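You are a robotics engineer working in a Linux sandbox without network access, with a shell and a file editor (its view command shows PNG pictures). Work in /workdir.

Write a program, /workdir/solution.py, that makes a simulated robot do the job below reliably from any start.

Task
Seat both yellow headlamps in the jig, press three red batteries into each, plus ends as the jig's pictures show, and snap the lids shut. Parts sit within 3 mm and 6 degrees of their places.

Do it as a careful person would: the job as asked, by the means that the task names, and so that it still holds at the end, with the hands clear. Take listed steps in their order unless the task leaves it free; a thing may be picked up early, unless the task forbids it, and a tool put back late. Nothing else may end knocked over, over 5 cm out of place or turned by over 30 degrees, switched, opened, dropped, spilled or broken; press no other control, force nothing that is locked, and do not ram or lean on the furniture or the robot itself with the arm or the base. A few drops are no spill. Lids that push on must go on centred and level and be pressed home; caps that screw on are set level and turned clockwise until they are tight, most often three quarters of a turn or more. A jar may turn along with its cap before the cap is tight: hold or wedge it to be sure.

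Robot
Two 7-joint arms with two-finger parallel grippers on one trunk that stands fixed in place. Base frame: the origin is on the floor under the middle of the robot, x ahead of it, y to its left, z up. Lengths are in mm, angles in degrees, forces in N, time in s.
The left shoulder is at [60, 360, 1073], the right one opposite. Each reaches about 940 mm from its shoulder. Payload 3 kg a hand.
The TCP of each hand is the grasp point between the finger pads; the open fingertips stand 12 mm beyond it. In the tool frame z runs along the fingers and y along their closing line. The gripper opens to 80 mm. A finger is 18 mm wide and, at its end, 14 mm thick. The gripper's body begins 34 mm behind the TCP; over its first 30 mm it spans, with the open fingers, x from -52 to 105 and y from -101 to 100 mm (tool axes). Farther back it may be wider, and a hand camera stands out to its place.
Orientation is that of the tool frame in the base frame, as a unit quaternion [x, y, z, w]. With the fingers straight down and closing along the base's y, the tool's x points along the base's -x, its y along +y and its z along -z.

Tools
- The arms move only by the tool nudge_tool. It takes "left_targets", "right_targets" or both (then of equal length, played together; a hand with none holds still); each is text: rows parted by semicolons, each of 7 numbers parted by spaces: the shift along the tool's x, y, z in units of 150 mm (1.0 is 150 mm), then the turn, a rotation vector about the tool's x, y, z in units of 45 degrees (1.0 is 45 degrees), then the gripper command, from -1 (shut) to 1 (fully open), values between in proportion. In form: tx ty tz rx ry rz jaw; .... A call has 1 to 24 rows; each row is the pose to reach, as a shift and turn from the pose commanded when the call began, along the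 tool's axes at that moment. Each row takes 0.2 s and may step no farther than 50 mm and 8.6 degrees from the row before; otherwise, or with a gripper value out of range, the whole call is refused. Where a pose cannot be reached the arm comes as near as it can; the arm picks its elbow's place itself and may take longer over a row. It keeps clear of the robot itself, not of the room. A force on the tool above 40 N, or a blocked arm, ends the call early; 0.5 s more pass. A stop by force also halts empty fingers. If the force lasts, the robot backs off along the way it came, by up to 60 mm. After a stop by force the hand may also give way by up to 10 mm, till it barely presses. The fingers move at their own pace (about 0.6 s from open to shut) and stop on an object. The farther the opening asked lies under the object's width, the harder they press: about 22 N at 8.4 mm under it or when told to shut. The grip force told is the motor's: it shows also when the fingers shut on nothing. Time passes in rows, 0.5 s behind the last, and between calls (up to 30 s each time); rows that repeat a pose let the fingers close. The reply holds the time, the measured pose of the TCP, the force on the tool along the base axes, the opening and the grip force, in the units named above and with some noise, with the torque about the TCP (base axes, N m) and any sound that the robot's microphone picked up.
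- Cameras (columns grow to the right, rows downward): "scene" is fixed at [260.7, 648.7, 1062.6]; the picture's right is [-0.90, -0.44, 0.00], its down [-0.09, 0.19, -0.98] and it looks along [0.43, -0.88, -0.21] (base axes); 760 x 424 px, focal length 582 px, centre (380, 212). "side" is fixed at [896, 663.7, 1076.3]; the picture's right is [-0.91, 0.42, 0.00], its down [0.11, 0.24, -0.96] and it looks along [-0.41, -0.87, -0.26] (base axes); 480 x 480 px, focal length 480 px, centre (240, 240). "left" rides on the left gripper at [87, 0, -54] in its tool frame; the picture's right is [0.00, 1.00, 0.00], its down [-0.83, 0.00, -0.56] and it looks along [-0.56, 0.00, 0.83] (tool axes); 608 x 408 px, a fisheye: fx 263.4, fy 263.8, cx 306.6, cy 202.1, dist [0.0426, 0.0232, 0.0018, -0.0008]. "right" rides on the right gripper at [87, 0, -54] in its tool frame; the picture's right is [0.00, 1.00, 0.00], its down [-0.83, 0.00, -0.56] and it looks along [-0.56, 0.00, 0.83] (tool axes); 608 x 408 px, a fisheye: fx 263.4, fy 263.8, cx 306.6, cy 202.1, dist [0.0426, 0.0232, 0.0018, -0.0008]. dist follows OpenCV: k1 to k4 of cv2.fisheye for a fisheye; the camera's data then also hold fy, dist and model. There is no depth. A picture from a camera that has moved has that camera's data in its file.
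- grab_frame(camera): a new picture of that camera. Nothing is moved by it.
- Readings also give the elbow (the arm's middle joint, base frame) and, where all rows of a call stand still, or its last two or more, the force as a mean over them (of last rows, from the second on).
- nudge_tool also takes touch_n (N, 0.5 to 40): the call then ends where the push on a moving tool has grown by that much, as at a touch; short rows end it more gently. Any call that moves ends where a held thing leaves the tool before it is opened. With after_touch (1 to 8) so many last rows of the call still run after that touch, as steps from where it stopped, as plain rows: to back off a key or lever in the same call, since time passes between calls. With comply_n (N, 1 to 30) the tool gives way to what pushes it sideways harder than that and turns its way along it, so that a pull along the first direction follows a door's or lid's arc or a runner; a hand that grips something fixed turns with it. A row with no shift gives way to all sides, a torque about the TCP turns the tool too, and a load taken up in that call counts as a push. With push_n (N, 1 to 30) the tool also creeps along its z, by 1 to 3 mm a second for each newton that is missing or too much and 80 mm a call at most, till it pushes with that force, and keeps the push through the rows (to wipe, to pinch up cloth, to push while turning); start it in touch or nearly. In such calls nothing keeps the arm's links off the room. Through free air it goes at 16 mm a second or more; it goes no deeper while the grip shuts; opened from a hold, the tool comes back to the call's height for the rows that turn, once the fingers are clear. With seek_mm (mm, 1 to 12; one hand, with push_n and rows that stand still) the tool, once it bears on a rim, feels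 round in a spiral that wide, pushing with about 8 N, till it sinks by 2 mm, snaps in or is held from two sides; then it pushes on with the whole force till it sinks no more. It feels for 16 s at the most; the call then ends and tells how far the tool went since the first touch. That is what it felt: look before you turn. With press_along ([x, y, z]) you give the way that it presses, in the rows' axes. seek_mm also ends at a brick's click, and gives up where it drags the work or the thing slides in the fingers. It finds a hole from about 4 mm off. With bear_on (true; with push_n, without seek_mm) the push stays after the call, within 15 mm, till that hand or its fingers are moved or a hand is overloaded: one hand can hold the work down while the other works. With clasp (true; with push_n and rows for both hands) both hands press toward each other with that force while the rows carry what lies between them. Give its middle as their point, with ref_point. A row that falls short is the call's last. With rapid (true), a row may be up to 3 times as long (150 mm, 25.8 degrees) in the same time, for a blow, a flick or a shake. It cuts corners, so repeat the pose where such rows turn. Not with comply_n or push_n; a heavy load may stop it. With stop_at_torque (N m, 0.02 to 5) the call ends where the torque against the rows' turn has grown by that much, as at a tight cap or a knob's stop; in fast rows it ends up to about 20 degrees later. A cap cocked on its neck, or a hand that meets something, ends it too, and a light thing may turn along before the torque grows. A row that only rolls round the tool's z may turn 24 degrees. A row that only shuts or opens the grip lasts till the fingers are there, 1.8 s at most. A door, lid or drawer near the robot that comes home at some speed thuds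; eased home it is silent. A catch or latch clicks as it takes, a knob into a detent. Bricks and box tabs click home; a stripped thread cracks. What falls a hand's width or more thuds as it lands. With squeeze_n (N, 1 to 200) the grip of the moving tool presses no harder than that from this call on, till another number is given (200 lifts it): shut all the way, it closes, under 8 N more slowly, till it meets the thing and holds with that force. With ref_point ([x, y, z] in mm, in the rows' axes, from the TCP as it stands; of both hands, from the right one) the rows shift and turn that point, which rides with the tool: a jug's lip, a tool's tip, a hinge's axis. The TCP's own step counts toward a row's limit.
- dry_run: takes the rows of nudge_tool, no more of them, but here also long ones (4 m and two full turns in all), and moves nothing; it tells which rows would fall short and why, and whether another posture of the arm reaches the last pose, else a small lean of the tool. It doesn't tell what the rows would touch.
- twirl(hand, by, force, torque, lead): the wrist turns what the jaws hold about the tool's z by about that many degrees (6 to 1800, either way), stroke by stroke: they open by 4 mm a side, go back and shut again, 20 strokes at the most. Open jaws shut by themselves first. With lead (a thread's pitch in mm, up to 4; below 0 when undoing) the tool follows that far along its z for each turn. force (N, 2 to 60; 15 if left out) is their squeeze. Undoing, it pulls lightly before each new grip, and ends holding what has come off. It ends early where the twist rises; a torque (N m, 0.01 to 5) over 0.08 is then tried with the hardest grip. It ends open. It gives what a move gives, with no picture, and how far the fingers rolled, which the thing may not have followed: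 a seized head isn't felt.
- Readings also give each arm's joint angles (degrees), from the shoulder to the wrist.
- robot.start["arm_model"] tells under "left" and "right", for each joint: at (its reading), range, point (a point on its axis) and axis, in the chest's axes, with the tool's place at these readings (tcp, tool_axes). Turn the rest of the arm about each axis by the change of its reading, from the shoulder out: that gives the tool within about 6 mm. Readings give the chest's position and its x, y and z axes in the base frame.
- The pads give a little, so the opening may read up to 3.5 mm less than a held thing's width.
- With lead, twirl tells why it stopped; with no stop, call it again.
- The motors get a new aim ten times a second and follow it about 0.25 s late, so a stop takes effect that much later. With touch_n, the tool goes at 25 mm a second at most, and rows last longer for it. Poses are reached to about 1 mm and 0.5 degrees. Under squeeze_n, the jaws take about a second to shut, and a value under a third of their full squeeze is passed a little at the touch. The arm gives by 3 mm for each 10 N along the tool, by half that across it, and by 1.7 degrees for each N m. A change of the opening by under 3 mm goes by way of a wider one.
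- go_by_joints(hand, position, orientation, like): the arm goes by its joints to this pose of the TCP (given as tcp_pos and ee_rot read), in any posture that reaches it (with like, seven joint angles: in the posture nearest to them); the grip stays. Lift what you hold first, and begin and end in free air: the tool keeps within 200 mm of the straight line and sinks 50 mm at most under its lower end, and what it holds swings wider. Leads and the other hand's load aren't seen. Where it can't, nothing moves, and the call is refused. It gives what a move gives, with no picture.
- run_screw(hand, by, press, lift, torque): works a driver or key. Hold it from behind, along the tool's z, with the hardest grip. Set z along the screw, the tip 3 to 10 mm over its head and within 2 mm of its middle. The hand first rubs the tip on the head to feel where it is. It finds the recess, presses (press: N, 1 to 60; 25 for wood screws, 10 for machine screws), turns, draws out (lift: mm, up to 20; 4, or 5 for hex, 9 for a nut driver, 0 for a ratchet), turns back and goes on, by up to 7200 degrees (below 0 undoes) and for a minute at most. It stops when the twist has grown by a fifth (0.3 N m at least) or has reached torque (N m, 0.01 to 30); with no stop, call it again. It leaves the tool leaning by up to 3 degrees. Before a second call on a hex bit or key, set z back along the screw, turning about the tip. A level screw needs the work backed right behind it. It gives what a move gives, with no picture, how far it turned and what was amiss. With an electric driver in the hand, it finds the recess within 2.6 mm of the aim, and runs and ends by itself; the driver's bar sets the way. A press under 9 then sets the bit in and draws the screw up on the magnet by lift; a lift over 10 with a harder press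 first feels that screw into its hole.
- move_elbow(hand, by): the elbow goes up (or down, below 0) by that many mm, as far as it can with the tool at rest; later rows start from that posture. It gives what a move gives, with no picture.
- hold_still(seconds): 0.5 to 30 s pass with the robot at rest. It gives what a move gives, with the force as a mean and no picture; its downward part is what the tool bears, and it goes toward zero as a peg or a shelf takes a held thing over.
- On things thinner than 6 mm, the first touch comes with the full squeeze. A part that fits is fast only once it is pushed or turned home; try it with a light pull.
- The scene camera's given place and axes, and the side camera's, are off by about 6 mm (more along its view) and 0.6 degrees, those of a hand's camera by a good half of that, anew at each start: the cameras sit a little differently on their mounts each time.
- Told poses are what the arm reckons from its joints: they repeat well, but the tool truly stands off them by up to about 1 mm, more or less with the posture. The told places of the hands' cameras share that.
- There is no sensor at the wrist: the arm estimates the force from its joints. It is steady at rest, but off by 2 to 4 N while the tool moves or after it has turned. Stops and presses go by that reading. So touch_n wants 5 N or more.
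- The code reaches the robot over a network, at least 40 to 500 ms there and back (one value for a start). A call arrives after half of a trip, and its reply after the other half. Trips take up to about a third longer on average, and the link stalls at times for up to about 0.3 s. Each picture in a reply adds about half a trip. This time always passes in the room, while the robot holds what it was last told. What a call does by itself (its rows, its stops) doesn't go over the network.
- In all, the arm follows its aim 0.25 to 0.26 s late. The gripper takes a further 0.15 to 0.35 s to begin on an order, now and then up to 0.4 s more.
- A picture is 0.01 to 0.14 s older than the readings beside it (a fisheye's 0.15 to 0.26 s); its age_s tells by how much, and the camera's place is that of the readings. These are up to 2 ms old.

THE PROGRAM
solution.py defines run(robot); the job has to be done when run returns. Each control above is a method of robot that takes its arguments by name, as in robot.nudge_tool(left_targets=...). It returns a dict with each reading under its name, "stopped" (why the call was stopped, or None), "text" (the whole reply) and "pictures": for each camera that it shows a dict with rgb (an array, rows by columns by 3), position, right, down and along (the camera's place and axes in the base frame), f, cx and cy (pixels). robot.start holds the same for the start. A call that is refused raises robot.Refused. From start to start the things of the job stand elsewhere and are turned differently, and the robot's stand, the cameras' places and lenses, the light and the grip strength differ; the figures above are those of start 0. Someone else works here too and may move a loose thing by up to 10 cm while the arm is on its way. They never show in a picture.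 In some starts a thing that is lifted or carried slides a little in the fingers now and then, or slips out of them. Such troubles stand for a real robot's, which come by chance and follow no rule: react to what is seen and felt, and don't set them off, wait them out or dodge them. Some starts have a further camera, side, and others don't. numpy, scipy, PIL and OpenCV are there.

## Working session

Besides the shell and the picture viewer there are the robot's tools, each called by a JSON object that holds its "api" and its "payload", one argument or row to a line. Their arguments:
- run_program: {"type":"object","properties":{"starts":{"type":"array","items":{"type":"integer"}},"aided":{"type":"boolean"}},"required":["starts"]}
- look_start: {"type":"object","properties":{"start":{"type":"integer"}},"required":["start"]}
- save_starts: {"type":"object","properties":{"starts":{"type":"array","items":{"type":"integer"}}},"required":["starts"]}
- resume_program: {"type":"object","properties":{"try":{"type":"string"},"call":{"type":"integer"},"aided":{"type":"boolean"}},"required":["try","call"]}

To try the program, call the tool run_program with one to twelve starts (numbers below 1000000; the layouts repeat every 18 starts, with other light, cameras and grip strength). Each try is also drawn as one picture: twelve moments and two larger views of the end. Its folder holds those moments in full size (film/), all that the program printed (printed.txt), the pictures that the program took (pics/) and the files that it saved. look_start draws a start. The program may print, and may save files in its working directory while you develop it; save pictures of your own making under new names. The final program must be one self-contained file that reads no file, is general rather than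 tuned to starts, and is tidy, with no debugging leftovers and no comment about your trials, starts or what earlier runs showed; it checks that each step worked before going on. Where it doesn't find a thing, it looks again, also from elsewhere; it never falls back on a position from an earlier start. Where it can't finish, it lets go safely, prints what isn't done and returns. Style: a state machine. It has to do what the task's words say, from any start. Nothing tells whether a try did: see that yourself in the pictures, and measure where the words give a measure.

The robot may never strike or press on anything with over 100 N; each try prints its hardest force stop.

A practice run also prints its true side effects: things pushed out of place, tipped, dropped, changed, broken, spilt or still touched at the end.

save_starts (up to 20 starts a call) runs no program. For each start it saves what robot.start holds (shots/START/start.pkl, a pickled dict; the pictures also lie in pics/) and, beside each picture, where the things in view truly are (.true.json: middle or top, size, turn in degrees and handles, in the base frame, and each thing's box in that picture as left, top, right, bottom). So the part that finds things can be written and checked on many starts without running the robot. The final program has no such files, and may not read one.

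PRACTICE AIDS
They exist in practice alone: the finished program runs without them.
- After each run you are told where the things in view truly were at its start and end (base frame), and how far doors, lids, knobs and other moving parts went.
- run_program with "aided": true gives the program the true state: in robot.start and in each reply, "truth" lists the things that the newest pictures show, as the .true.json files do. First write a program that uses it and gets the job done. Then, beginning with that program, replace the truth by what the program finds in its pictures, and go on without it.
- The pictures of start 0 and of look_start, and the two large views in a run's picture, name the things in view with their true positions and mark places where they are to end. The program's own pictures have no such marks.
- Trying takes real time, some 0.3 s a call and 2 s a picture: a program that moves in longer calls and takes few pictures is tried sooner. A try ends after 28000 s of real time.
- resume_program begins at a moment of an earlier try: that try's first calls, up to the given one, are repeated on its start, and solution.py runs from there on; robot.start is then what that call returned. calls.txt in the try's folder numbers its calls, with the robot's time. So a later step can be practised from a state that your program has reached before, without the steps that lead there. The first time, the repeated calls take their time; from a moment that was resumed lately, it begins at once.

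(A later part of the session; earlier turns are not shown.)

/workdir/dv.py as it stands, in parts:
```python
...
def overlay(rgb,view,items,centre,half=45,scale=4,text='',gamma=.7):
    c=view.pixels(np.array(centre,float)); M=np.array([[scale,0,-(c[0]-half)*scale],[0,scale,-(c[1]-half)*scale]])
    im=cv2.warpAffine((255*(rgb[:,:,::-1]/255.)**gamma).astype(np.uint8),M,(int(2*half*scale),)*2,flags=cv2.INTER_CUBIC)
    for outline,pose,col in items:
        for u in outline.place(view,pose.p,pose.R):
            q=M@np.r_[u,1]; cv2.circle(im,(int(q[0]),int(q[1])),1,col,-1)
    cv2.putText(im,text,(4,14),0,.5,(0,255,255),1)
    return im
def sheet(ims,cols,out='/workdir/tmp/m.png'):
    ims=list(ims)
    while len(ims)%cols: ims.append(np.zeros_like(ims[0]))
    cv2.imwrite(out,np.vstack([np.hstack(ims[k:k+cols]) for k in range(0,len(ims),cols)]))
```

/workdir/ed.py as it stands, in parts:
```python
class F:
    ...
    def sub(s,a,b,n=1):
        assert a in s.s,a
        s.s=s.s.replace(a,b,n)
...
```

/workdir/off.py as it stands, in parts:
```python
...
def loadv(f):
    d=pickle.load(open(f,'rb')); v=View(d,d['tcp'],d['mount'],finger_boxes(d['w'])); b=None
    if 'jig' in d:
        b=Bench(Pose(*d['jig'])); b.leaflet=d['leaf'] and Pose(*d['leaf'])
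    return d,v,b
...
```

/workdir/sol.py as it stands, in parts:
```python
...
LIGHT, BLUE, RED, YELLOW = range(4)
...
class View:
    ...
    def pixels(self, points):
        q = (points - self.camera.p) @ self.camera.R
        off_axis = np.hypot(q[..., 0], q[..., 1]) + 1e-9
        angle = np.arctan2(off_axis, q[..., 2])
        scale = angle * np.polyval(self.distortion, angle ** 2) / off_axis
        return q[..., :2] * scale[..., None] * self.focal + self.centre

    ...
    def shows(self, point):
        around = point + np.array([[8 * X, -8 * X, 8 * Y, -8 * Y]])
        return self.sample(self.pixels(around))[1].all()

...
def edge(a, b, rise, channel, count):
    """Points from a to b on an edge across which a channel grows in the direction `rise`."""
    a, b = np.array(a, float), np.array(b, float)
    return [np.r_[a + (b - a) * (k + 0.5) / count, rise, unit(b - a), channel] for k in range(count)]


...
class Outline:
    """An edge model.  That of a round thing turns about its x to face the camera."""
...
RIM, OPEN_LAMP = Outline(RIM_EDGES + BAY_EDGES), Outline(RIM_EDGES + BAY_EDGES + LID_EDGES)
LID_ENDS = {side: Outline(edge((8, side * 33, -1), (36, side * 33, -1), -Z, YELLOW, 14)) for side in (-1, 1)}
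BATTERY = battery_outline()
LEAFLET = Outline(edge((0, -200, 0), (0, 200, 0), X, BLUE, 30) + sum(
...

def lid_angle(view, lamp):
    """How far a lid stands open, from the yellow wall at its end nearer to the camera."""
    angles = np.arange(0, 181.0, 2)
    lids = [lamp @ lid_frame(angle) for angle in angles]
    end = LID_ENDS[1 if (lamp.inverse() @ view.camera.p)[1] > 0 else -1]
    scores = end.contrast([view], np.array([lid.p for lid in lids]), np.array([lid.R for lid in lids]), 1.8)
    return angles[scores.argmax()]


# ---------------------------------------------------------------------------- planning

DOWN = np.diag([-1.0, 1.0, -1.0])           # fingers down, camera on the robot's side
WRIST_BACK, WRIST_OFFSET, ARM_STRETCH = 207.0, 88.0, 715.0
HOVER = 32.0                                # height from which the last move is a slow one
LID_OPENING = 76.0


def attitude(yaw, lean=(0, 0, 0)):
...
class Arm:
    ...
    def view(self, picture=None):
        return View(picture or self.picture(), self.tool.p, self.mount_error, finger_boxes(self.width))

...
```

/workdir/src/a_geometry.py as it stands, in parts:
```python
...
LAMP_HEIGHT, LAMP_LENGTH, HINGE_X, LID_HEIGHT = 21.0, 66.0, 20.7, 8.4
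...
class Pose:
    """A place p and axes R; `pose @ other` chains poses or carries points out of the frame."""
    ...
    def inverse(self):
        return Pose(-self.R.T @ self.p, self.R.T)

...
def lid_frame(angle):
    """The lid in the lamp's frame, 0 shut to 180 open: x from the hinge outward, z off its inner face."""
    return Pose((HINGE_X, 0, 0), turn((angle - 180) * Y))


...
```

```bash
cd /workdir && sed -n 150,175p src/b_vision.py; cat devhook.py hook.py build.py lg.sh ed.py off.py dv.py; ls runs/015_start0 | head -30
```

```text
        normals *= np.sign(((self.place(view, pose.p, pose.R, 0.1 * self.rises) - pixels) * normals).sum(1))[:, None]
        steps, index = np.arange(-reach - 0.75, reach + 0.8, 0.25), np.arange(len(pixels))
        values, seen = view.sample(pixels[:, None] + steps[:, None] * normals[:, None])
        values = values[index, :, self.channels]
        slope, steps = values[:, 6:] - values[:, :-6], steps[3:-3]
        peak, height = slope.argmax(1), slope.max(1, keepdims=True)
        weights = np.maximum(slope - 0.7 * height, 0) * (np.abs(steps - steps[peak][:, None]) < 2.1) + 1e-9
        offsets = weights @ steps / weights.sum(1)
        found = seen.all(1) & (peak > 0) & (peak < len(steps) - 1) & (height[:, 0] > 0.04)
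        return pixels + offsets[:, None] * normals, normals, found, seen.all(1)

    def refine(self, views, start, spread, prior=None, reaches=(3, 2.5, 2)):
        """Fit the pose to the edges, held toward `prior` by `spread` (shift and turn, in its own axes)."""
        prior, spread, pose = prior or start, np.maximum(spread, 1e-3), start
        state = np.r_[prior.inverse() @ start.p, turn_vector(prior.R.T @ start.R)] / spread

        def moved(x):
            return prior @ Pose((x * spread)[:3], turn((x * spread)[3:]))

        def misses(x, measured):
            at = moved(x)
            return [((self.place(view, at.p, at.R) - pixels) * normals).sum(1)[found]
                    for view, (pixels, normals, found, _) in zip(views, measured)]

        def residuals(x, measured):
            errors = np.concatenate(misses(x, measured)) / 0.5
import pickle,time,numpy as np
np.set_printoptions(precision=1,suppress=True,linewidth=200)
def install(G):
    Arm,Job,State,Outline=G['Arm'],G['Job'],G['State'],G['Outline']; norm=G['norm']; tv=G['turn_vector']
    log=open('log.txt','w'); ctx=dict(n=0,state='',job=None,truth=[],calls=0)
    def say(*a): print(*a,file=log,flush=True)
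    def picture(self):
        r=self.robot.grab_frame(camera=self.name); ctx['n']+=1; ctx['calls']+=1; ctx['truth']=r.get('truth') or []
        d=dict(r['pictures'][self.name]); d.update(tcp=self.tool.p,R=self.tool.R,w=self.width,truth=ctx['truth'],mount=self.mount_error,hand=self.name,state=ctx['state'])
        j=ctx['job']
        if j and j.bench: d.update(jig=(j.bench.jig.p,j.bench.jig.R),leaf=j.bench.leaflet and (j.bench.leaflet.p,j.bench.leaflet.R),seats={k:(s.pose.p,s.pose.R,s.lid) for k,s in j.seats.items()})
        pickle.dump(d,open('v%03d.pkl'%ctx['n'],'wb')); say('     pic v%03d'%ctx['n'])
        return r['pictures'][self.name]
    Arm.picture=picture
    oread=Arm.read
    def read(self,reply):
        oread(self,reply)
        if ctx['job']:
            ctx['calls']+=1
            ex=[l for l in reply['text'].split('\n') if l.startswith('heard') or 'reach' in l]
            lean,yaw,_=self.reach.split(self.tool)
            say('     #%d t=%.0f %s'%(ctx['calls'],reply['t'],self.name[0]),self.tool.p,'yaw %.0f lean %.0f'%(yaw,norm(lean)),'f',self.force,'w',self.width,(reply['stopped'] or '')[:90],ex or '')
    Arm.read=read
    otrack=Outline.track
    def track(self,view,expected,spread):
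        pose,sup=otrack(self,view,expected,spread); D=expected.inverse()@pose
        name=[k for k in('RIM','OPEN_LAMP','BATTERY') if G[k] is self] or ['JIG']
        say('     track',name[0],pose.p,'d',D.p,tv(D.R),'sup %.2f'%sup,tr({'RIM':'winter headlamp','OPEN_LAMP':'winter headlamp','BATTERY':'lithium battery','JIG':'lamp jig'}[name[0]],pose.p)); return pose,sup
    Outline.track=track
    def tr(name,p):
        c=[t for t in ctx['truth'] if t['name']==name]
        if not c: return ''
        t=min(c,key=lambda t:norm(np.array(t['centre'])-p)); return 'TRUE %s y%s t%s'%(t['centre'],t.get('yaw'),t.get('tilt'))
    otri=G['triangulate']
    def tri(o,v,p):
        q,s=otri(o,v,p); say('     tri',p.p,'->',q.p,'yaw %.0f tilt %.0f'%(q.yaw(),G['angle_between'](q.R[:,2],G['Z'])),s.round(2)*100,tr('lithium battery' if o.round_thing else 'winter headlamp',q.p)); return q,s
    G['triangulate']=tri
    olid=G['lid_angle']
    def lid(v,l):
        a=olid(v,l); say('     lid',a,[(t['centre'],t['now']) for t in ctx['truth'] if t['name']=='winter headlamp lid']); return a
    G['lid_angle']=lid
    oplan=Job.plan
    def plan(self,th):
        pickle.dump(dict(jig=(self.bench.jig.p,self.bench.jig.R),leaf=(self.bench.leaflet.p,self.bench.leaflet.R),pol=self.polarity,hand=self.arm.name,k=self.loose.index(th),
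            loose=[(t.kind,t.pose.p,t.pose.R,t.setbacks) for t in self.loose],seats={k:(s.pose.p,s.pose.R,s.lid,s.laid) for k,s in self.seats.items()}),open('plan%03d.pkl'%ctx['n'],'wb'))
        t0=time.process_time(); s=oplan(self,th)
        if s is None: say('     plan NONE')
        elif isinstance(s,G['Tow']): say('     plan tow',s.hand,s.stroke,'%.1fs'%(time.process_time()-t0))
        else: say('     plan',s.hand,s.grip.style,'open %.0f'%s.grip.opening,s.place or s.target.p,'cost %.1f'%s.cost,'%.1fs'%(time.process_time()-t0))
        return s
    Job.plan=plan
    def wrap(name):
        f=getattr(Job,name)
        def g(self):
            ctx['job']=self; ctx['state']=name
            if name=='choose': say('choose; loose',[(t.kind[0],*t.pose.p.round().astype(int).tolist(),t.setbacks) for t in self.loose])
            else: say(name, self.thing.pose.p if name=='look' else '')
            try: return f(self)
            except Exception as e:
                say('  !!',repr(e)); raise
        setattr(Job,name,g)
    for s in State: wrap(s.value)


# ---- dev hook
import sys; sys.path.insert(0,'/workdir')
import devhook
devhook.install(globals())
import sys,glob
parts=''.join(open(f).read() for f in sorted(glob.glob('/workdir/src/[a-e]_*.py')))
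open('/workdir/sol.py','w').write(parts)
if len(sys.argv)>1:
    open('/workdir/solution.py','w').write(parts+(open(sys.argv[1]).read() if sys.argv[1]!='final' else ''))
#!/bin/bash
# lg.sh run from to
sed -n "${2:-1},${3:-9999}p" /workdir/runs/$1/log.txt | grep -v "pic v" | sed 's/ \+/ /g; s/stopped in row.*as was asked.*/TOUCH/' | cut -c1-${4:-170}
class F:
    def __init__(s,n): s.p='/workdir/src/'+{'a':'a_geometry','b':'b_vision','c':'c_planning','d':'d_arm','e':'e_job'}[n]+'.py'; s.s=open(s.p).read()
    def __enter__(s): return s
    def __exit__(s,t,*a):
        if t is None: open(s.p,'w').write(s.s)
    def sub(s,a,b,n=1):
        assert a in s.s,a
        s.s=s.s.replace(a,b,n)
    def between(s,a,b,new):
        i=s.s.index(a); j=s.s.index(b,i); s.s=s.s[:i]+new+s.s[j:]
import sol
from sol import *
import pickle,time,sys,types
np.set_printoptions(precision=1,suppress=True,linewidth=190)
START=pickle.load(open('/workdir/shots/0/start.pkl','rb'))
def newjob():
    j=Job(types.SimpleNamespace(start=START,Refused=KeyError)); j.arm=j.arms['right']; return j
def fromplan(f):
    d=pickle.load(open(f,'rb')); j=newjob(); j.bench=Bench(Pose(*d['jig'])); j.bench.leaflet=Pose(*d['leaf']); j.polarity=d['pol']; j.arm=j.arms[d['hand']]
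    j.loose=[Thing(k,Pose(p,R),setbacks=n) for k,p,R,n in d['loose']]; j.seats={k:Seat(Pose(p,R),l,laid=f,pressed=set(f)) for k,(p,R,l,f) in d['seats'].items()}
    j.bench.occupied=set(j.seats); return j,j.loose[d["k"]]
def loadv(f):
    d=pickle.load(open(f,'rb')); v=View(d,d['tcp'],d['mount'],finger_boxes(d['w'])); b=None
    if 'jig' in d:
        b=Bench(Pose(*d['jig'])); b.leaflet=d['leaf'] and Pose(*d['leaf'])
    return d,v,b
def desc(s):
    if s is None: return 'NONE'
    if isinstance(s,Tow): return 'tow %s %s'%(s.hand,s.stroke)
    return '%s-%s o%d l%.0f %s c%.1f'%(s.hand[0],s.grip.style,s.grip.opening,angle_between(-Z,s.start().R[:,2]),s.place or s.target.p,s.cost)
import numpy as np,cv2
def overlay(rgb,view,items,centre,half=45,scale=4,text='',gamma=.7):
    c=view.pixels(np.array(centre,float)); M=np.array([[scale,0,-(c[0]-half)*scale],[0,scale,-(c[1]-half)*scale]])
    im=cv2.warpAffine((255*(rgb[:,:,::-1]/255.)**gamma).astype(np.uint8),M,(int(2*half*scale),)*2,flags=cv2.INTER_CUBIC)
    for outline,pose,col in items:
        for u in outline.place(view,pose.p,pose.R):
            q=M@np.r_[u,1]; cv2.circle(im,(int(q[0]),int(q[1])),1,col,-1)
    cv2.putText(im,text,(4,14),0,.5,(0,255,255),1)
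    return im
def sheet(ims,cols,out='/workdir/tmp/m.png'):
    ims=list(ims)
    while len(ims)%cols: ims.append(np.zeros_like(ims[0]))
    cv2.imwrite(out,np.vstack([np.hstack(ims[k:k+cols]) for k in range(0,len(ims),cols)]))
calls.txt
film
film.png
log.txt
pics
plan004.pkl
plan005.pkl
plan007.pkl
plan008.pkl
plan011.pkl
plan012.pkl
plan015.pkl
plan016.pkl
plan020.pkl
plan021.pkl
plan025.pkl
plan026.pkl
plan030.pkl
plan031.pkl
plan033.pkl
plan034.pkl
plan038.pkl
plan039.pkl
plan043.pkl
plan044.pkl
printed.txt
solution.py
v001.pkl
v002.pkl
v003.pkl
```

```bash
cd /workdir && cat > t9.py <<'E'
from off import *
from dv import *
ims=[]
for n in (49,50,51,52):
    d,v,b=loadv('runs/015_start0/v%03d.pkl'%n)
    print(n,d['hand'],d['state'],v.camera.p,[(t['centre'],t['now']) for t in d['truth'] if t['name']=='winter headlamp lid'],{k:(s[0],s[2]) for k,s in d['seats'].items()})
    k=0 if n<51 else 1
    for k in (0,1):
        s=d['seats'][k]; lamp=Pose(s[0],s[1])
        ims.append(overlay(d['rgb'],v,[],lamp@(10,0,5),half=90,scale=2.2,text='%d p%d'%(n,k)))
sheet(ims,4)
E
python t9.py; grep -n "swing_lid\|snap_lid\|  lid\|click" runs/015_start0/log.txt | head -30 | cut -c1-220
```

```text
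49 right swing_lid [ 771.3 -230.3  939.3] [([740.0, -129.0, 802.0], 30.8)] {0: (array([ 735.1, -128.6,  788.2]), 32.0), 1: (array([735.4, -29.3, 788.2]), 180.0)}
50 right snap_lid [ 771.5 -230.7  938.4] [([735.0, -129.0, 792.0], -0.0)] {0: (array([ 735.1, -128.6,  788.2]), np.float64(32.0)), 1: (array([735.4, -29.3, 788.2]), 180.0)}
51 right swing_lid [810.7   8.5 956.2] [([740.0, -30.0, 801.0], 28.7), ([735.0, -129.0, 792.0], -0.0)] {0: (array([ 735.1, -128.6,  788.2]), np.float64(6.0)), 1: (array([735.4, -29.3, 788.2]), 32.0)}
52 right snap_lid [811.9   8.  955.8] [([735.0, -29.0, 792.0], -0.0), ([735.0, -129.0, 792.0], -0.0)] {0: (array([ 735.1, -128.6,  788.2]), np.float64(6.0)), 1: (array([735.4, -29.3, 788.2]), np.float64(40.0))}
404:swing_lid 
425:     lid 32.0 [([740.0, -129.0, 802.0], 30.8)]
426:snap_lid 
429:     #230 t=446 r [ 728.8 -128.3  806.9] yaw 180 lean 12 f [-2.  -2.2  5. ] w 0.0  ['heard: click']
433:     lid 6.0 [([735.0, -129.0, 792.0], -0.0)]
435:swing_lid 
456:     lid 40.0 [([740.0, -30.0, 801.0], 28.7), ([735.0, -129.0, 792.0], -0.0)]
457:snap_lid 
460:     #256 t=505 r [729.5 -28.7 807. ] yaw 179 lean 12 f [-2.   2.4  2. ] w 0.0 stopped in row 19 (right hand): the force on the tool changed by as much as was asked; the ['heard: click']
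464:     lid 40.0 [([735.0, -29.0, 792.0], -0.0), ([735.0, -129.0, 792.0], -0.0)]
468:swing_lid 
476:swing_lid 
484:swing_lid 
492:swing_lid 
500:swing_lid 
508:swing_lid 
516:swing_lid 
524:swing_lid 
532:swing_lid 
540:swing_lid 
548:swing_lid 
556:swing_lid 
564:swing_lid 
572:swing_lid 
580:swing_lid 
588:swing_lid 
596:swing_lid 
604:swing_lid 
612:swing_lid 
620:swing_lid 
```

View /workdir/tmp/m.png

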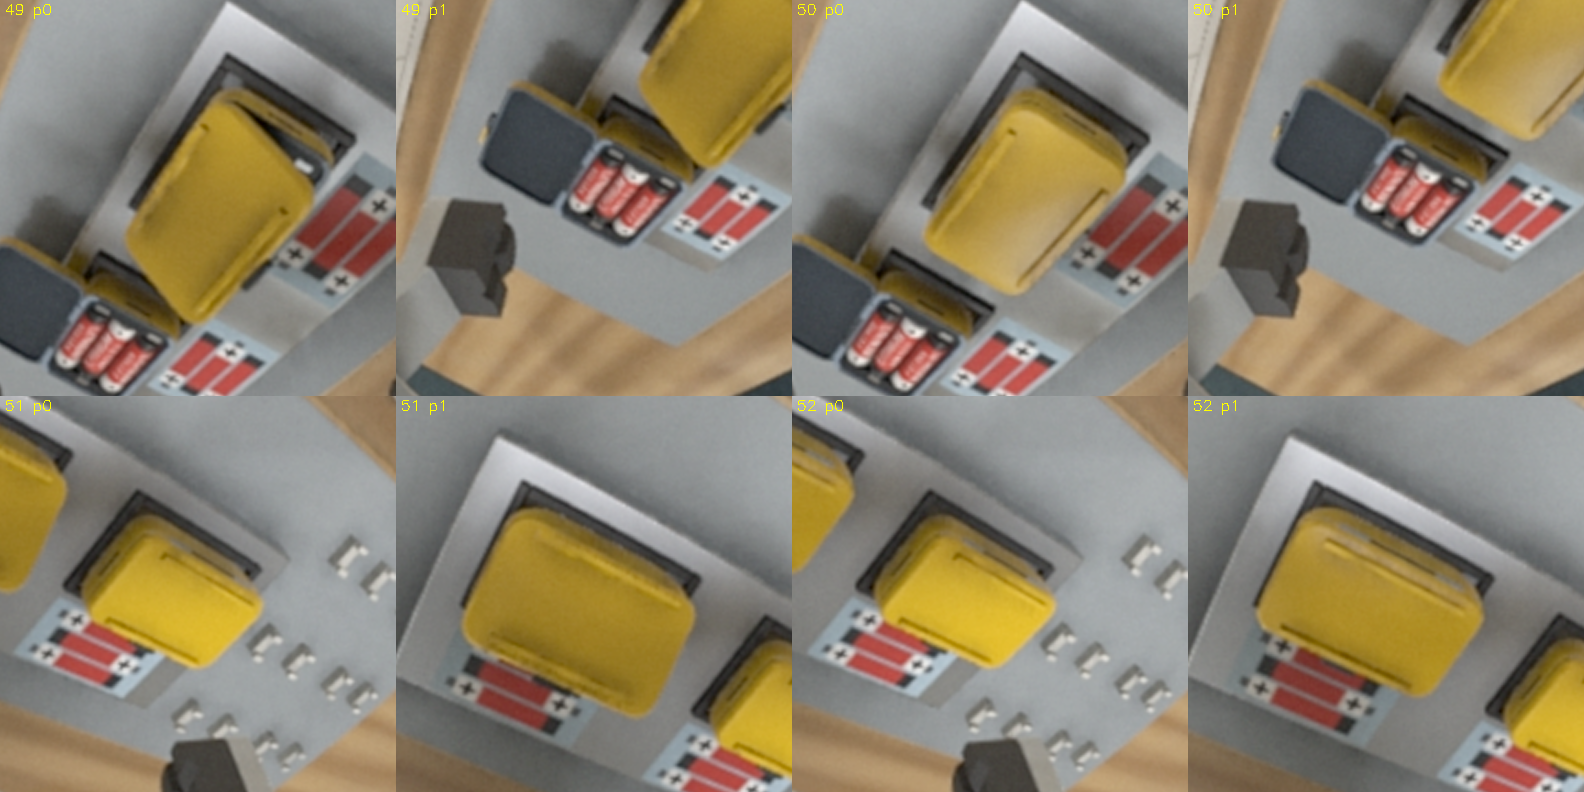

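```bash
cd /workdir && cat > e1.py <<'E'
from ed import F
with F('b') as f:
    f.sub("""LID_ENDS = {side: Outline(edge((8, side * 33, -1), (36, side * 33, -1), -Z, YELLOW, 14)) for side in (-1, 1)}
""","")
    f.s=f.s[:f.s.index("def lid_angle")]+'''def lid_angle(view, lamp):
    """How far a lid stands open: the angle at which the lamp's yellow walls best cover the yellow in a view."""
    yellow = np.tanh((view.layers[..., YELLOW] / (view.layers[..., LIGHT] + 0.1) - 0.45) / 0.12) * view.mask
    section = np.array([(i * x, j * y, 0) for x, y in ((20.7, 25), (18.5, 30.5), (13, 33)) for i in (-1, 1) for j in (-1, 1)])

    def cover(angle):
        canvas = np.zeros(yellow.shape, np.uint8)
        for shell, depth in ((lamp, LAMP_HEIGHT - 5), (lamp @ lid_frame(angle) @ Pose(HINGE_X * X), LID_HEIGHT - 1)):
            shapes = [(np.vstack([section, section - depth * Z]), 1)]
            if (shell.inverse() @ view.camera.p)[2] > 0:
                shapes.append((section, 0))
            for points, colour in shapes:
                cv2.fillConvexPoly(canvas, cv2.convexHull(np.rint(view.pixels(shell @ points)).astype(np.int32)), colour)
        return (canvas * yellow).sum()

    return float(max(range(0, 181, 2), key=cover))
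'''
E
python e1.py; python build.py; cat > t9.py <<'E'
from off import *
from dv import *
import glob
ims=[]
for f in sorted(glob.glob('runs/015_start0/v*.pkl'))[15:]:
    d,v,b=loadv(f)
    if not d.get('seats'): continue
    out=[]
    for k,s in d['seats'].items():
        lamp=Pose(s[0],s[1])
        if not v.shows(lamp.p): continue
        tr=[t for t in d['truth'] if t['name']=='winter headlamp lid' and abs(t['centre'][1]-lamp.p[1])<10 and abs(t['centre'][0]-lamp.p[0])<60]
        t0=time.time(); a=lid_angle(v,lamp)
        out.append('p%d %3.0f true %s eye %s'%(k,a,tr and tr[0]['now'],(lamp.inverse()@v.camera.p).round()))
    print(f[-8:],d['state'],out,'%.2f'%(time.time()-t0))
d,v,b=loadv('runs/015_start0/v050.pkl')
y=v.layers[...,YELLOW]/(v.layers[...,LIGHT]+.1)
cv2.imwrite('tmp/m.png',np.hstack([d['rgb'][...,::-1],cv2.applyColorMap(np.clip(y*200,0,255).astype(np.uint8),cv2.COLORMAP_JET)]))
E
python t9.py
```

```text
Traceback (most recent call last):
  File "/workdir/t9.py", line 15, in <module>
    print(f[-8:],d['state'],out,'%.2f'%(time.time()-t0))
                                                    ^^
NameError: name 't0' is not defined
```

View /workdir/tmp/m.png

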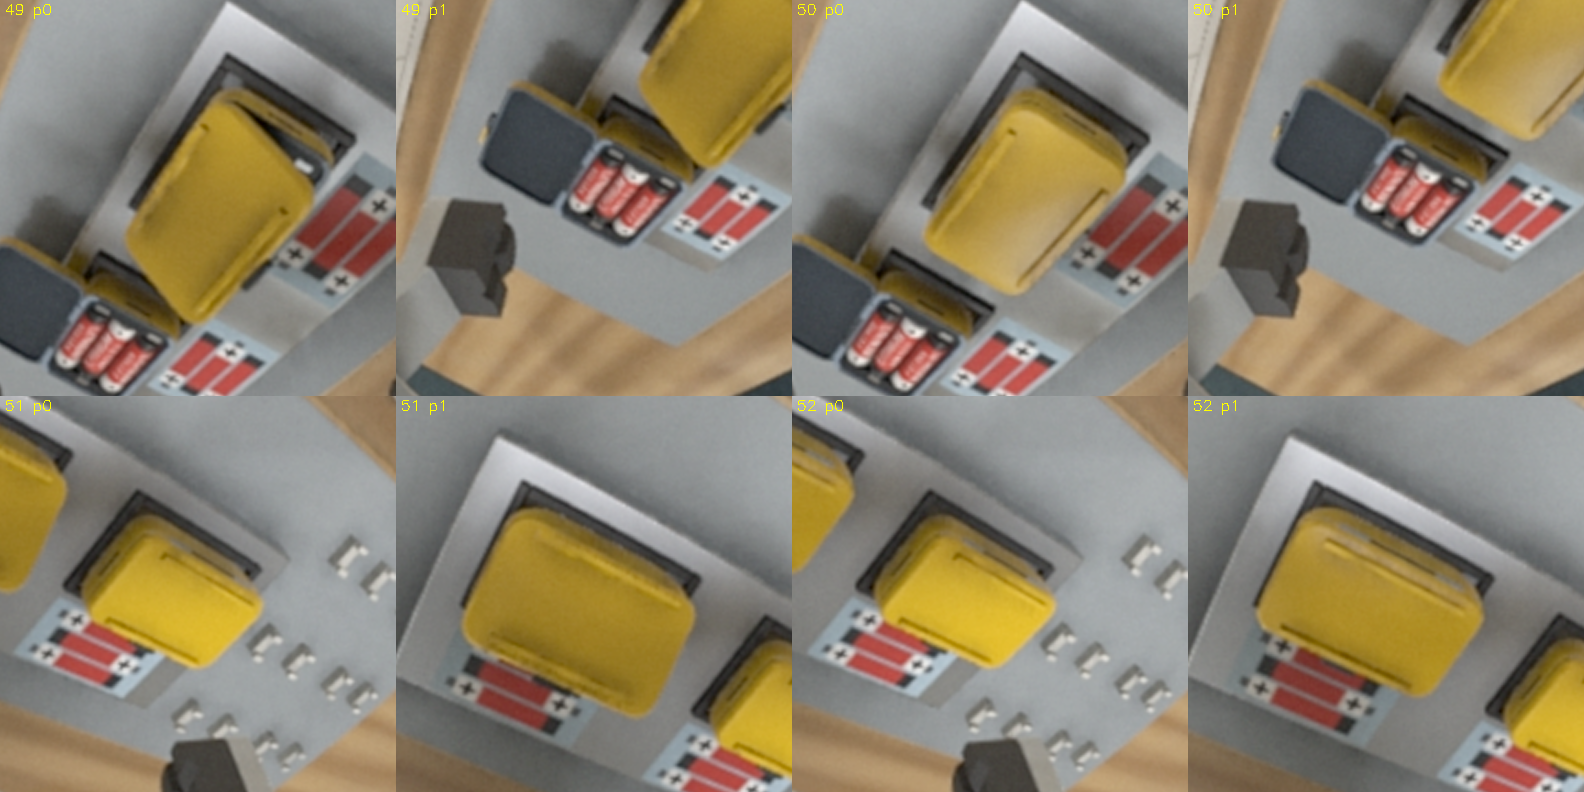

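```bash
cd /workdir && sed -i 's/^ims=\[\]/t0=0/' t9.py && python t9.py
```

```text
v016.pkl look [] 1797991230.78
v017.pkl aim [] 1797991230.79
v018.pkl carry ['p0 178 true [] eye [ 70. 105.  95.]', 'p1 180 true 180.0 eye [69.  5. 95.]'] 0.03
v019.pkl inspect ['p0 170 true [] eye [  5. 119. 144.]', 'p1 136 true 180.0 eye [  5.  19. 144.]'] 0.02
v020.pkl inspect ['p0 166 true [] eye [  5. 120. 145.]', 'p1 140 true 180.0 eye [  6.  20. 145.]'] 0.05
v021.pkl look ['p0 130 true 180.0 eye [  -1. -101.  126.]'] 0.04
v022.pkl aim ['p0 178 true 180.0 eye [ 52. -98.  62.]'] 0.03
v023.pkl carry ['p0 180 true 180.0 eye [ 82.   1. 100.]', 'p1 180 true [] eye [ 82. -98. 100.]'] 0.03
v024.pkl inspect ['p0 158 true 180.0 eye [  8.  -9. 154.]', 'p1 178 true [] eye [   8. -107.  154.]'] 0.03
v025.pkl inspect ['p0 158 true 180.0 eye [  9.  -9. 153.]', 'p1 166 true [] eye [   9. -108.  153.]'] 0.03
v026.pkl look [] 0.04
v027.pkl aim [] 0.05
v028.pkl carry ['p0 116 true 180.0 eye [-87.  -1. 100.]', 'p1 122 true [] eye [-87. -97. 100.]'] 0.03
v029.pkl inspect ['p0 134 true 180.0 eye [-68.  -1. 139.]', 'p1 144 true [] eye [ -68. -100.  139.]'] 0.04
v030.pkl inspect ['p0 132 true 180.0 eye [-68.  -2. 138.]', 'p1 148 true [] eye [ -68. -100.  138.]'] 0.03
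v031.pkl look [] 0.04
v032.pkl aim ['p0 178 true 180.0 eye [  84. -277.   10.]', 'p1 180 true [] eye [  85. -376.   10.]'] 0.03
v033.pkl carry [] 0.04
v034.pkl look ['p0 168 true 180.0 eye [  -2. -139.  127.]'] 0.03
v035.pkl aim [] 0.04
v036.pkl carry ['p0 180 true 180.0 eye [106.   1.  99.]', 'p1 180 true [] eye [106. -98.  99.]'] 0.03
v037.pkl inspect ['p0 158 true 180.0 eye [  8. -10. 153.]', 'p1 176 true [] eye [   8. -108.  153.]'] 0.03
v038.pkl inspect ['p0 160 true 180.0 eye [  8.  -8. 153.]', 'p1 170 true [] eye [   8. -107.  153.]'] 0.03
v039.pkl look [] 0.04
v040.pkl aim [] 0.05
v041.pkl carry ['p0 118 true [] eye [-95.  96. 100.]', 'p1 114 true 180.0 eye [-94.  -1. 100.]'] 0.03
v042.pkl inspect ['p0 144 true 180.0 eye [-68.  97. 140.]', 'p1 132 true 180.0 eye [-68.  -1. 140.]'] 0.03
v043.pkl inspect ['p0 146 true 180.0 eye [-68.  97. 138.]', 'p1 132 true 180.0 eye [-67.  -1. 138.]'] 0.03
v044.pkl look [] 0.04
v045.pkl aim [] 0.05
v046.pkl carry ['p0 180 true 180.0 eye [105. 102.  99.]', 'p1 180 true 180.0 eye [106.   1.  99.]'] 0.03
v047.pkl inspect ['p0 168 true [] eye [  9.  86. 152.]', 'p1 152 true 180.0 eye [  9. -13. 152.]'] 0.03
v048.pkl inspect ['p0 176 true [] eye [ 10.  85. 153.]', 'p1 158 true 180.0 eye [ 11. -14. 153.]'] 0.03
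v049.pkl swing_lid ['p0  32 true 30.8 eye [  37. -101.  151.]', 'p1 180 true [] eye [  38. -201.  151.]'] 0.03
v050.pkl snap_lid ['p0   0 true -0.0 eye [  37. -102.  150.]', 'p1 180 true [] eye [  38. -201.  150.]'] 0.03
v051.pkl swing_lid ['p0   0 true -0.0 eye [ 74. 138. 168.]', 'p1   8 true 28.7 eye [ 75.  39. 168.]'] 0.03
v052.pkl snap_lid ['p0   0 true -0.0 eye [ 76. 137. 168.]', 'p1   0 true -0.0 eye [ 76.  38. 168.]'] 0.03
```

View /workdir/tmp/m.png

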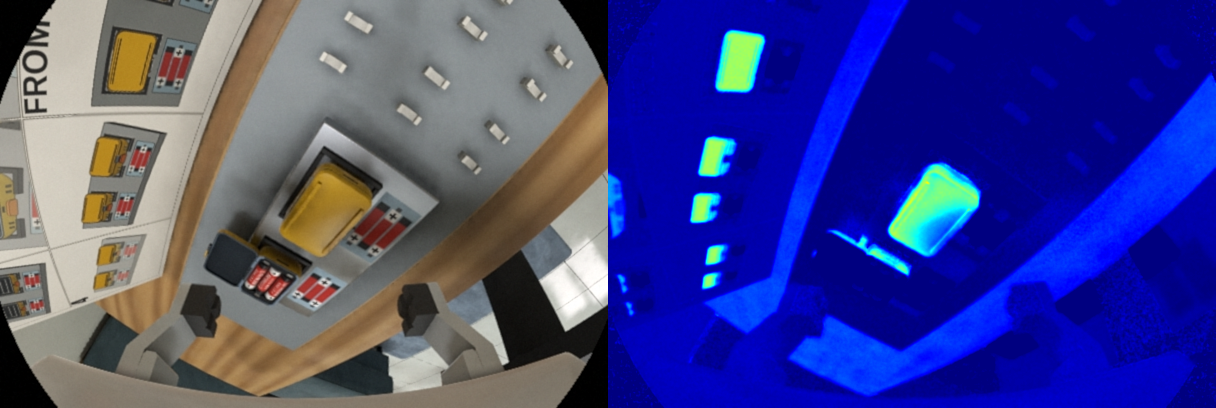

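```bash
cd /workdir && cat > e1.py <<'E'
from ed import F
with F('b') as f:
    f.s=f.s[:f.s.index("def lid_angle")]+'''def lid_angle(view, lamp):
    """How far a lid stands open: the angle at which a drawing of the lamp, yellow outside and dark inside, fits best."""
    light = view.layers[..., LIGHT]
    yellow = np.tanh((view.layers[..., YELLOW] / (light + 0.1) - 0.22) / 0.1)
    fits = np.stack([0 * light, yellow, np.minimum(np.tanh((0.6 - light) / 0.1), -yellow) / 2]) * view.mask
    section = np.array([(i * x, j * y, 0) for x, y in ((20.7, 25), (18.5, 30.5), (13, 33)) for i in (-1, 1) for j in (-1, 1)])

    def score(angle):
        drawing = np.zeros(light.shape, np.uint8)
        for shell, depth in ((lamp, LAMP_HEIGHT - 5), (lamp @ lid_frame(angle) @ Pose(HINGE_X * X), LID_HEIGHT - 1)):
            faces = [np.vstack([section, section - depth * Z])] + [section] * bool((shell.inverse() @ view.camera.p)[2] > 0)
            for colour, points in enumerate(faces, 1):
                cv2.fillConvexPoly(drawing, cv2.convexHull(np.rint(view.pixels(shell @ points)).astype(np.int32)), colour)
        return sum(fits[colour][drawing == colour].sum() for colour in (1, 2))

    return float(max(range(0, 181, 2), key=score))
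'''
E
python e1.py; python build.py; python t9.py | grep -v "\[\] [0-9]" | cut -c1-130
```

```text
v018.pkl carry ['p0 176 true [] eye [ 70. 105.  95.]', 'p1 180 true 180.0 eye [69.  5. 95.]'] 0.03
v019.pkl inspect ['p0 176 true [] eye [  5. 119. 144.]', 'p1 176 true 180.0 eye [  5.  19. 144.]'] 0.03
v020.pkl inspect ['p0 176 true [] eye [  5. 120. 145.]', 'p1 176 true 180.0 eye [  6.  20. 145.]'] 0.03
v021.pkl look ['p0 168 true 180.0 eye [  -1. -101.  126.]'] 0.03
v022.pkl aim ['p0 176 true 180.0 eye [ 52. -98.  62.]'] 0.03
v023.pkl carry ['p0 180 true 180.0 eye [ 82.   1. 100.]', 'p1 178 true [] eye [ 82. -98. 100.]'] 0.03
v024.pkl inspect ['p0 180 true 180.0 eye [  8.  -9. 154.]', 'p1 178 true [] eye [   8. -107.  154.]'] 0.03
v025.pkl inspect ['p0 180 true 180.0 eye [  9.  -9. 153.]', 'p1 174 true [] eye [   9. -108.  153.]'] 0.03
v028.pkl carry ['p0  68 true 180.0 eye [-87.  -1. 100.]', 'p1 180 true [] eye [-87. -97. 100.]'] 0.03
v029.pkl inspect ['p0  94 true 180.0 eye [-68.  -1. 139.]', 'p1 178 true [] eye [ -68. -100.  139.]'] 0.05
v030.pkl inspect ['p0  94 true 180.0 eye [-68.  -2. 138.]', 'p1 176 true [] eye [ -68. -100.  138.]'] 0.03
v032.pkl aim ['p0 176 true 180.0 eye [  84. -277.   10.]', 'p1 180 true [] eye [  85. -376.   10.]'] 0.03
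v034.pkl look ['p0 178 true 180.0 eye [  -2. -139.  127.]'] 0.03
v036.pkl carry ['p0 178 true 180.0 eye [106.   1.  99.]', 'p1 178 true [] eye [106. -98.  99.]'] 0.03
v037.pkl inspect ['p0 180 true 180.0 eye [  8. -10. 153.]', 'p1 176 true [] eye [   8. -108.  153.]'] 0.03
v038.pkl inspect ['p0 180 true 180.0 eye [  8.  -8. 153.]', 'p1 178 true [] eye [   8. -107.  153.]'] 0.03
v041.pkl carry ['p0 180 true [] eye [-95.  96. 100.]', 'p1  70 true 180.0 eye [-94.  -1. 100.]'] 0.03
v042.pkl inspect ['p0 154 true 180.0 eye [-68.  97. 140.]', 'p1  96 true 180.0 eye [-68.  -1. 140.]'] 0.03
v043.pkl inspect ['p0 160 true 180.0 eye [-68.  97. 138.]', 'p1  94 true 180.0 eye [-67.  -1. 138.]'] 0.03
v046.pkl carry ['p0 180 true 180.0 eye [105. 102.  99.]', 'p1 176 true 180.0 eye [106.   1.  99.]'] 0.03
v047.pkl inspect ['p0 180 true [] eye [  9.  86. 152.]', 'p1 180 true 180.0 eye [  9. -13. 152.]'] 0.03
v048.pkl inspect ['p0 180 true [] eye [ 10.  85. 153.]', 'p1 180 true 180.0 eye [ 11. -14. 153.]'] 0.03
v049.pkl swing_lid ['p0  28 true 30.8 eye [  37. -101.  151.]', 'p1 176 true [] eye [  38. -201.  151.]'] 0.03
v050.pkl snap_lid ['p0   0 true -0.0 eye [  37. -102.  150.]', 'p1 178 true [] eye [  38. -201.  150.]'] 0.03
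v051.pkl swing_lid ['p0   0 true -0.0 eye [ 74. 138. 168.]', 'p1  16 true 28.7 eye [ 75.  39. 168.]'] 0.03
v052.pkl snap_lid ['p0   0 true -0.0 eye [ 76. 137. 168.]', 'p1   0 true -0.0 eye [ 76.  38. 168.]'] 0.03
```

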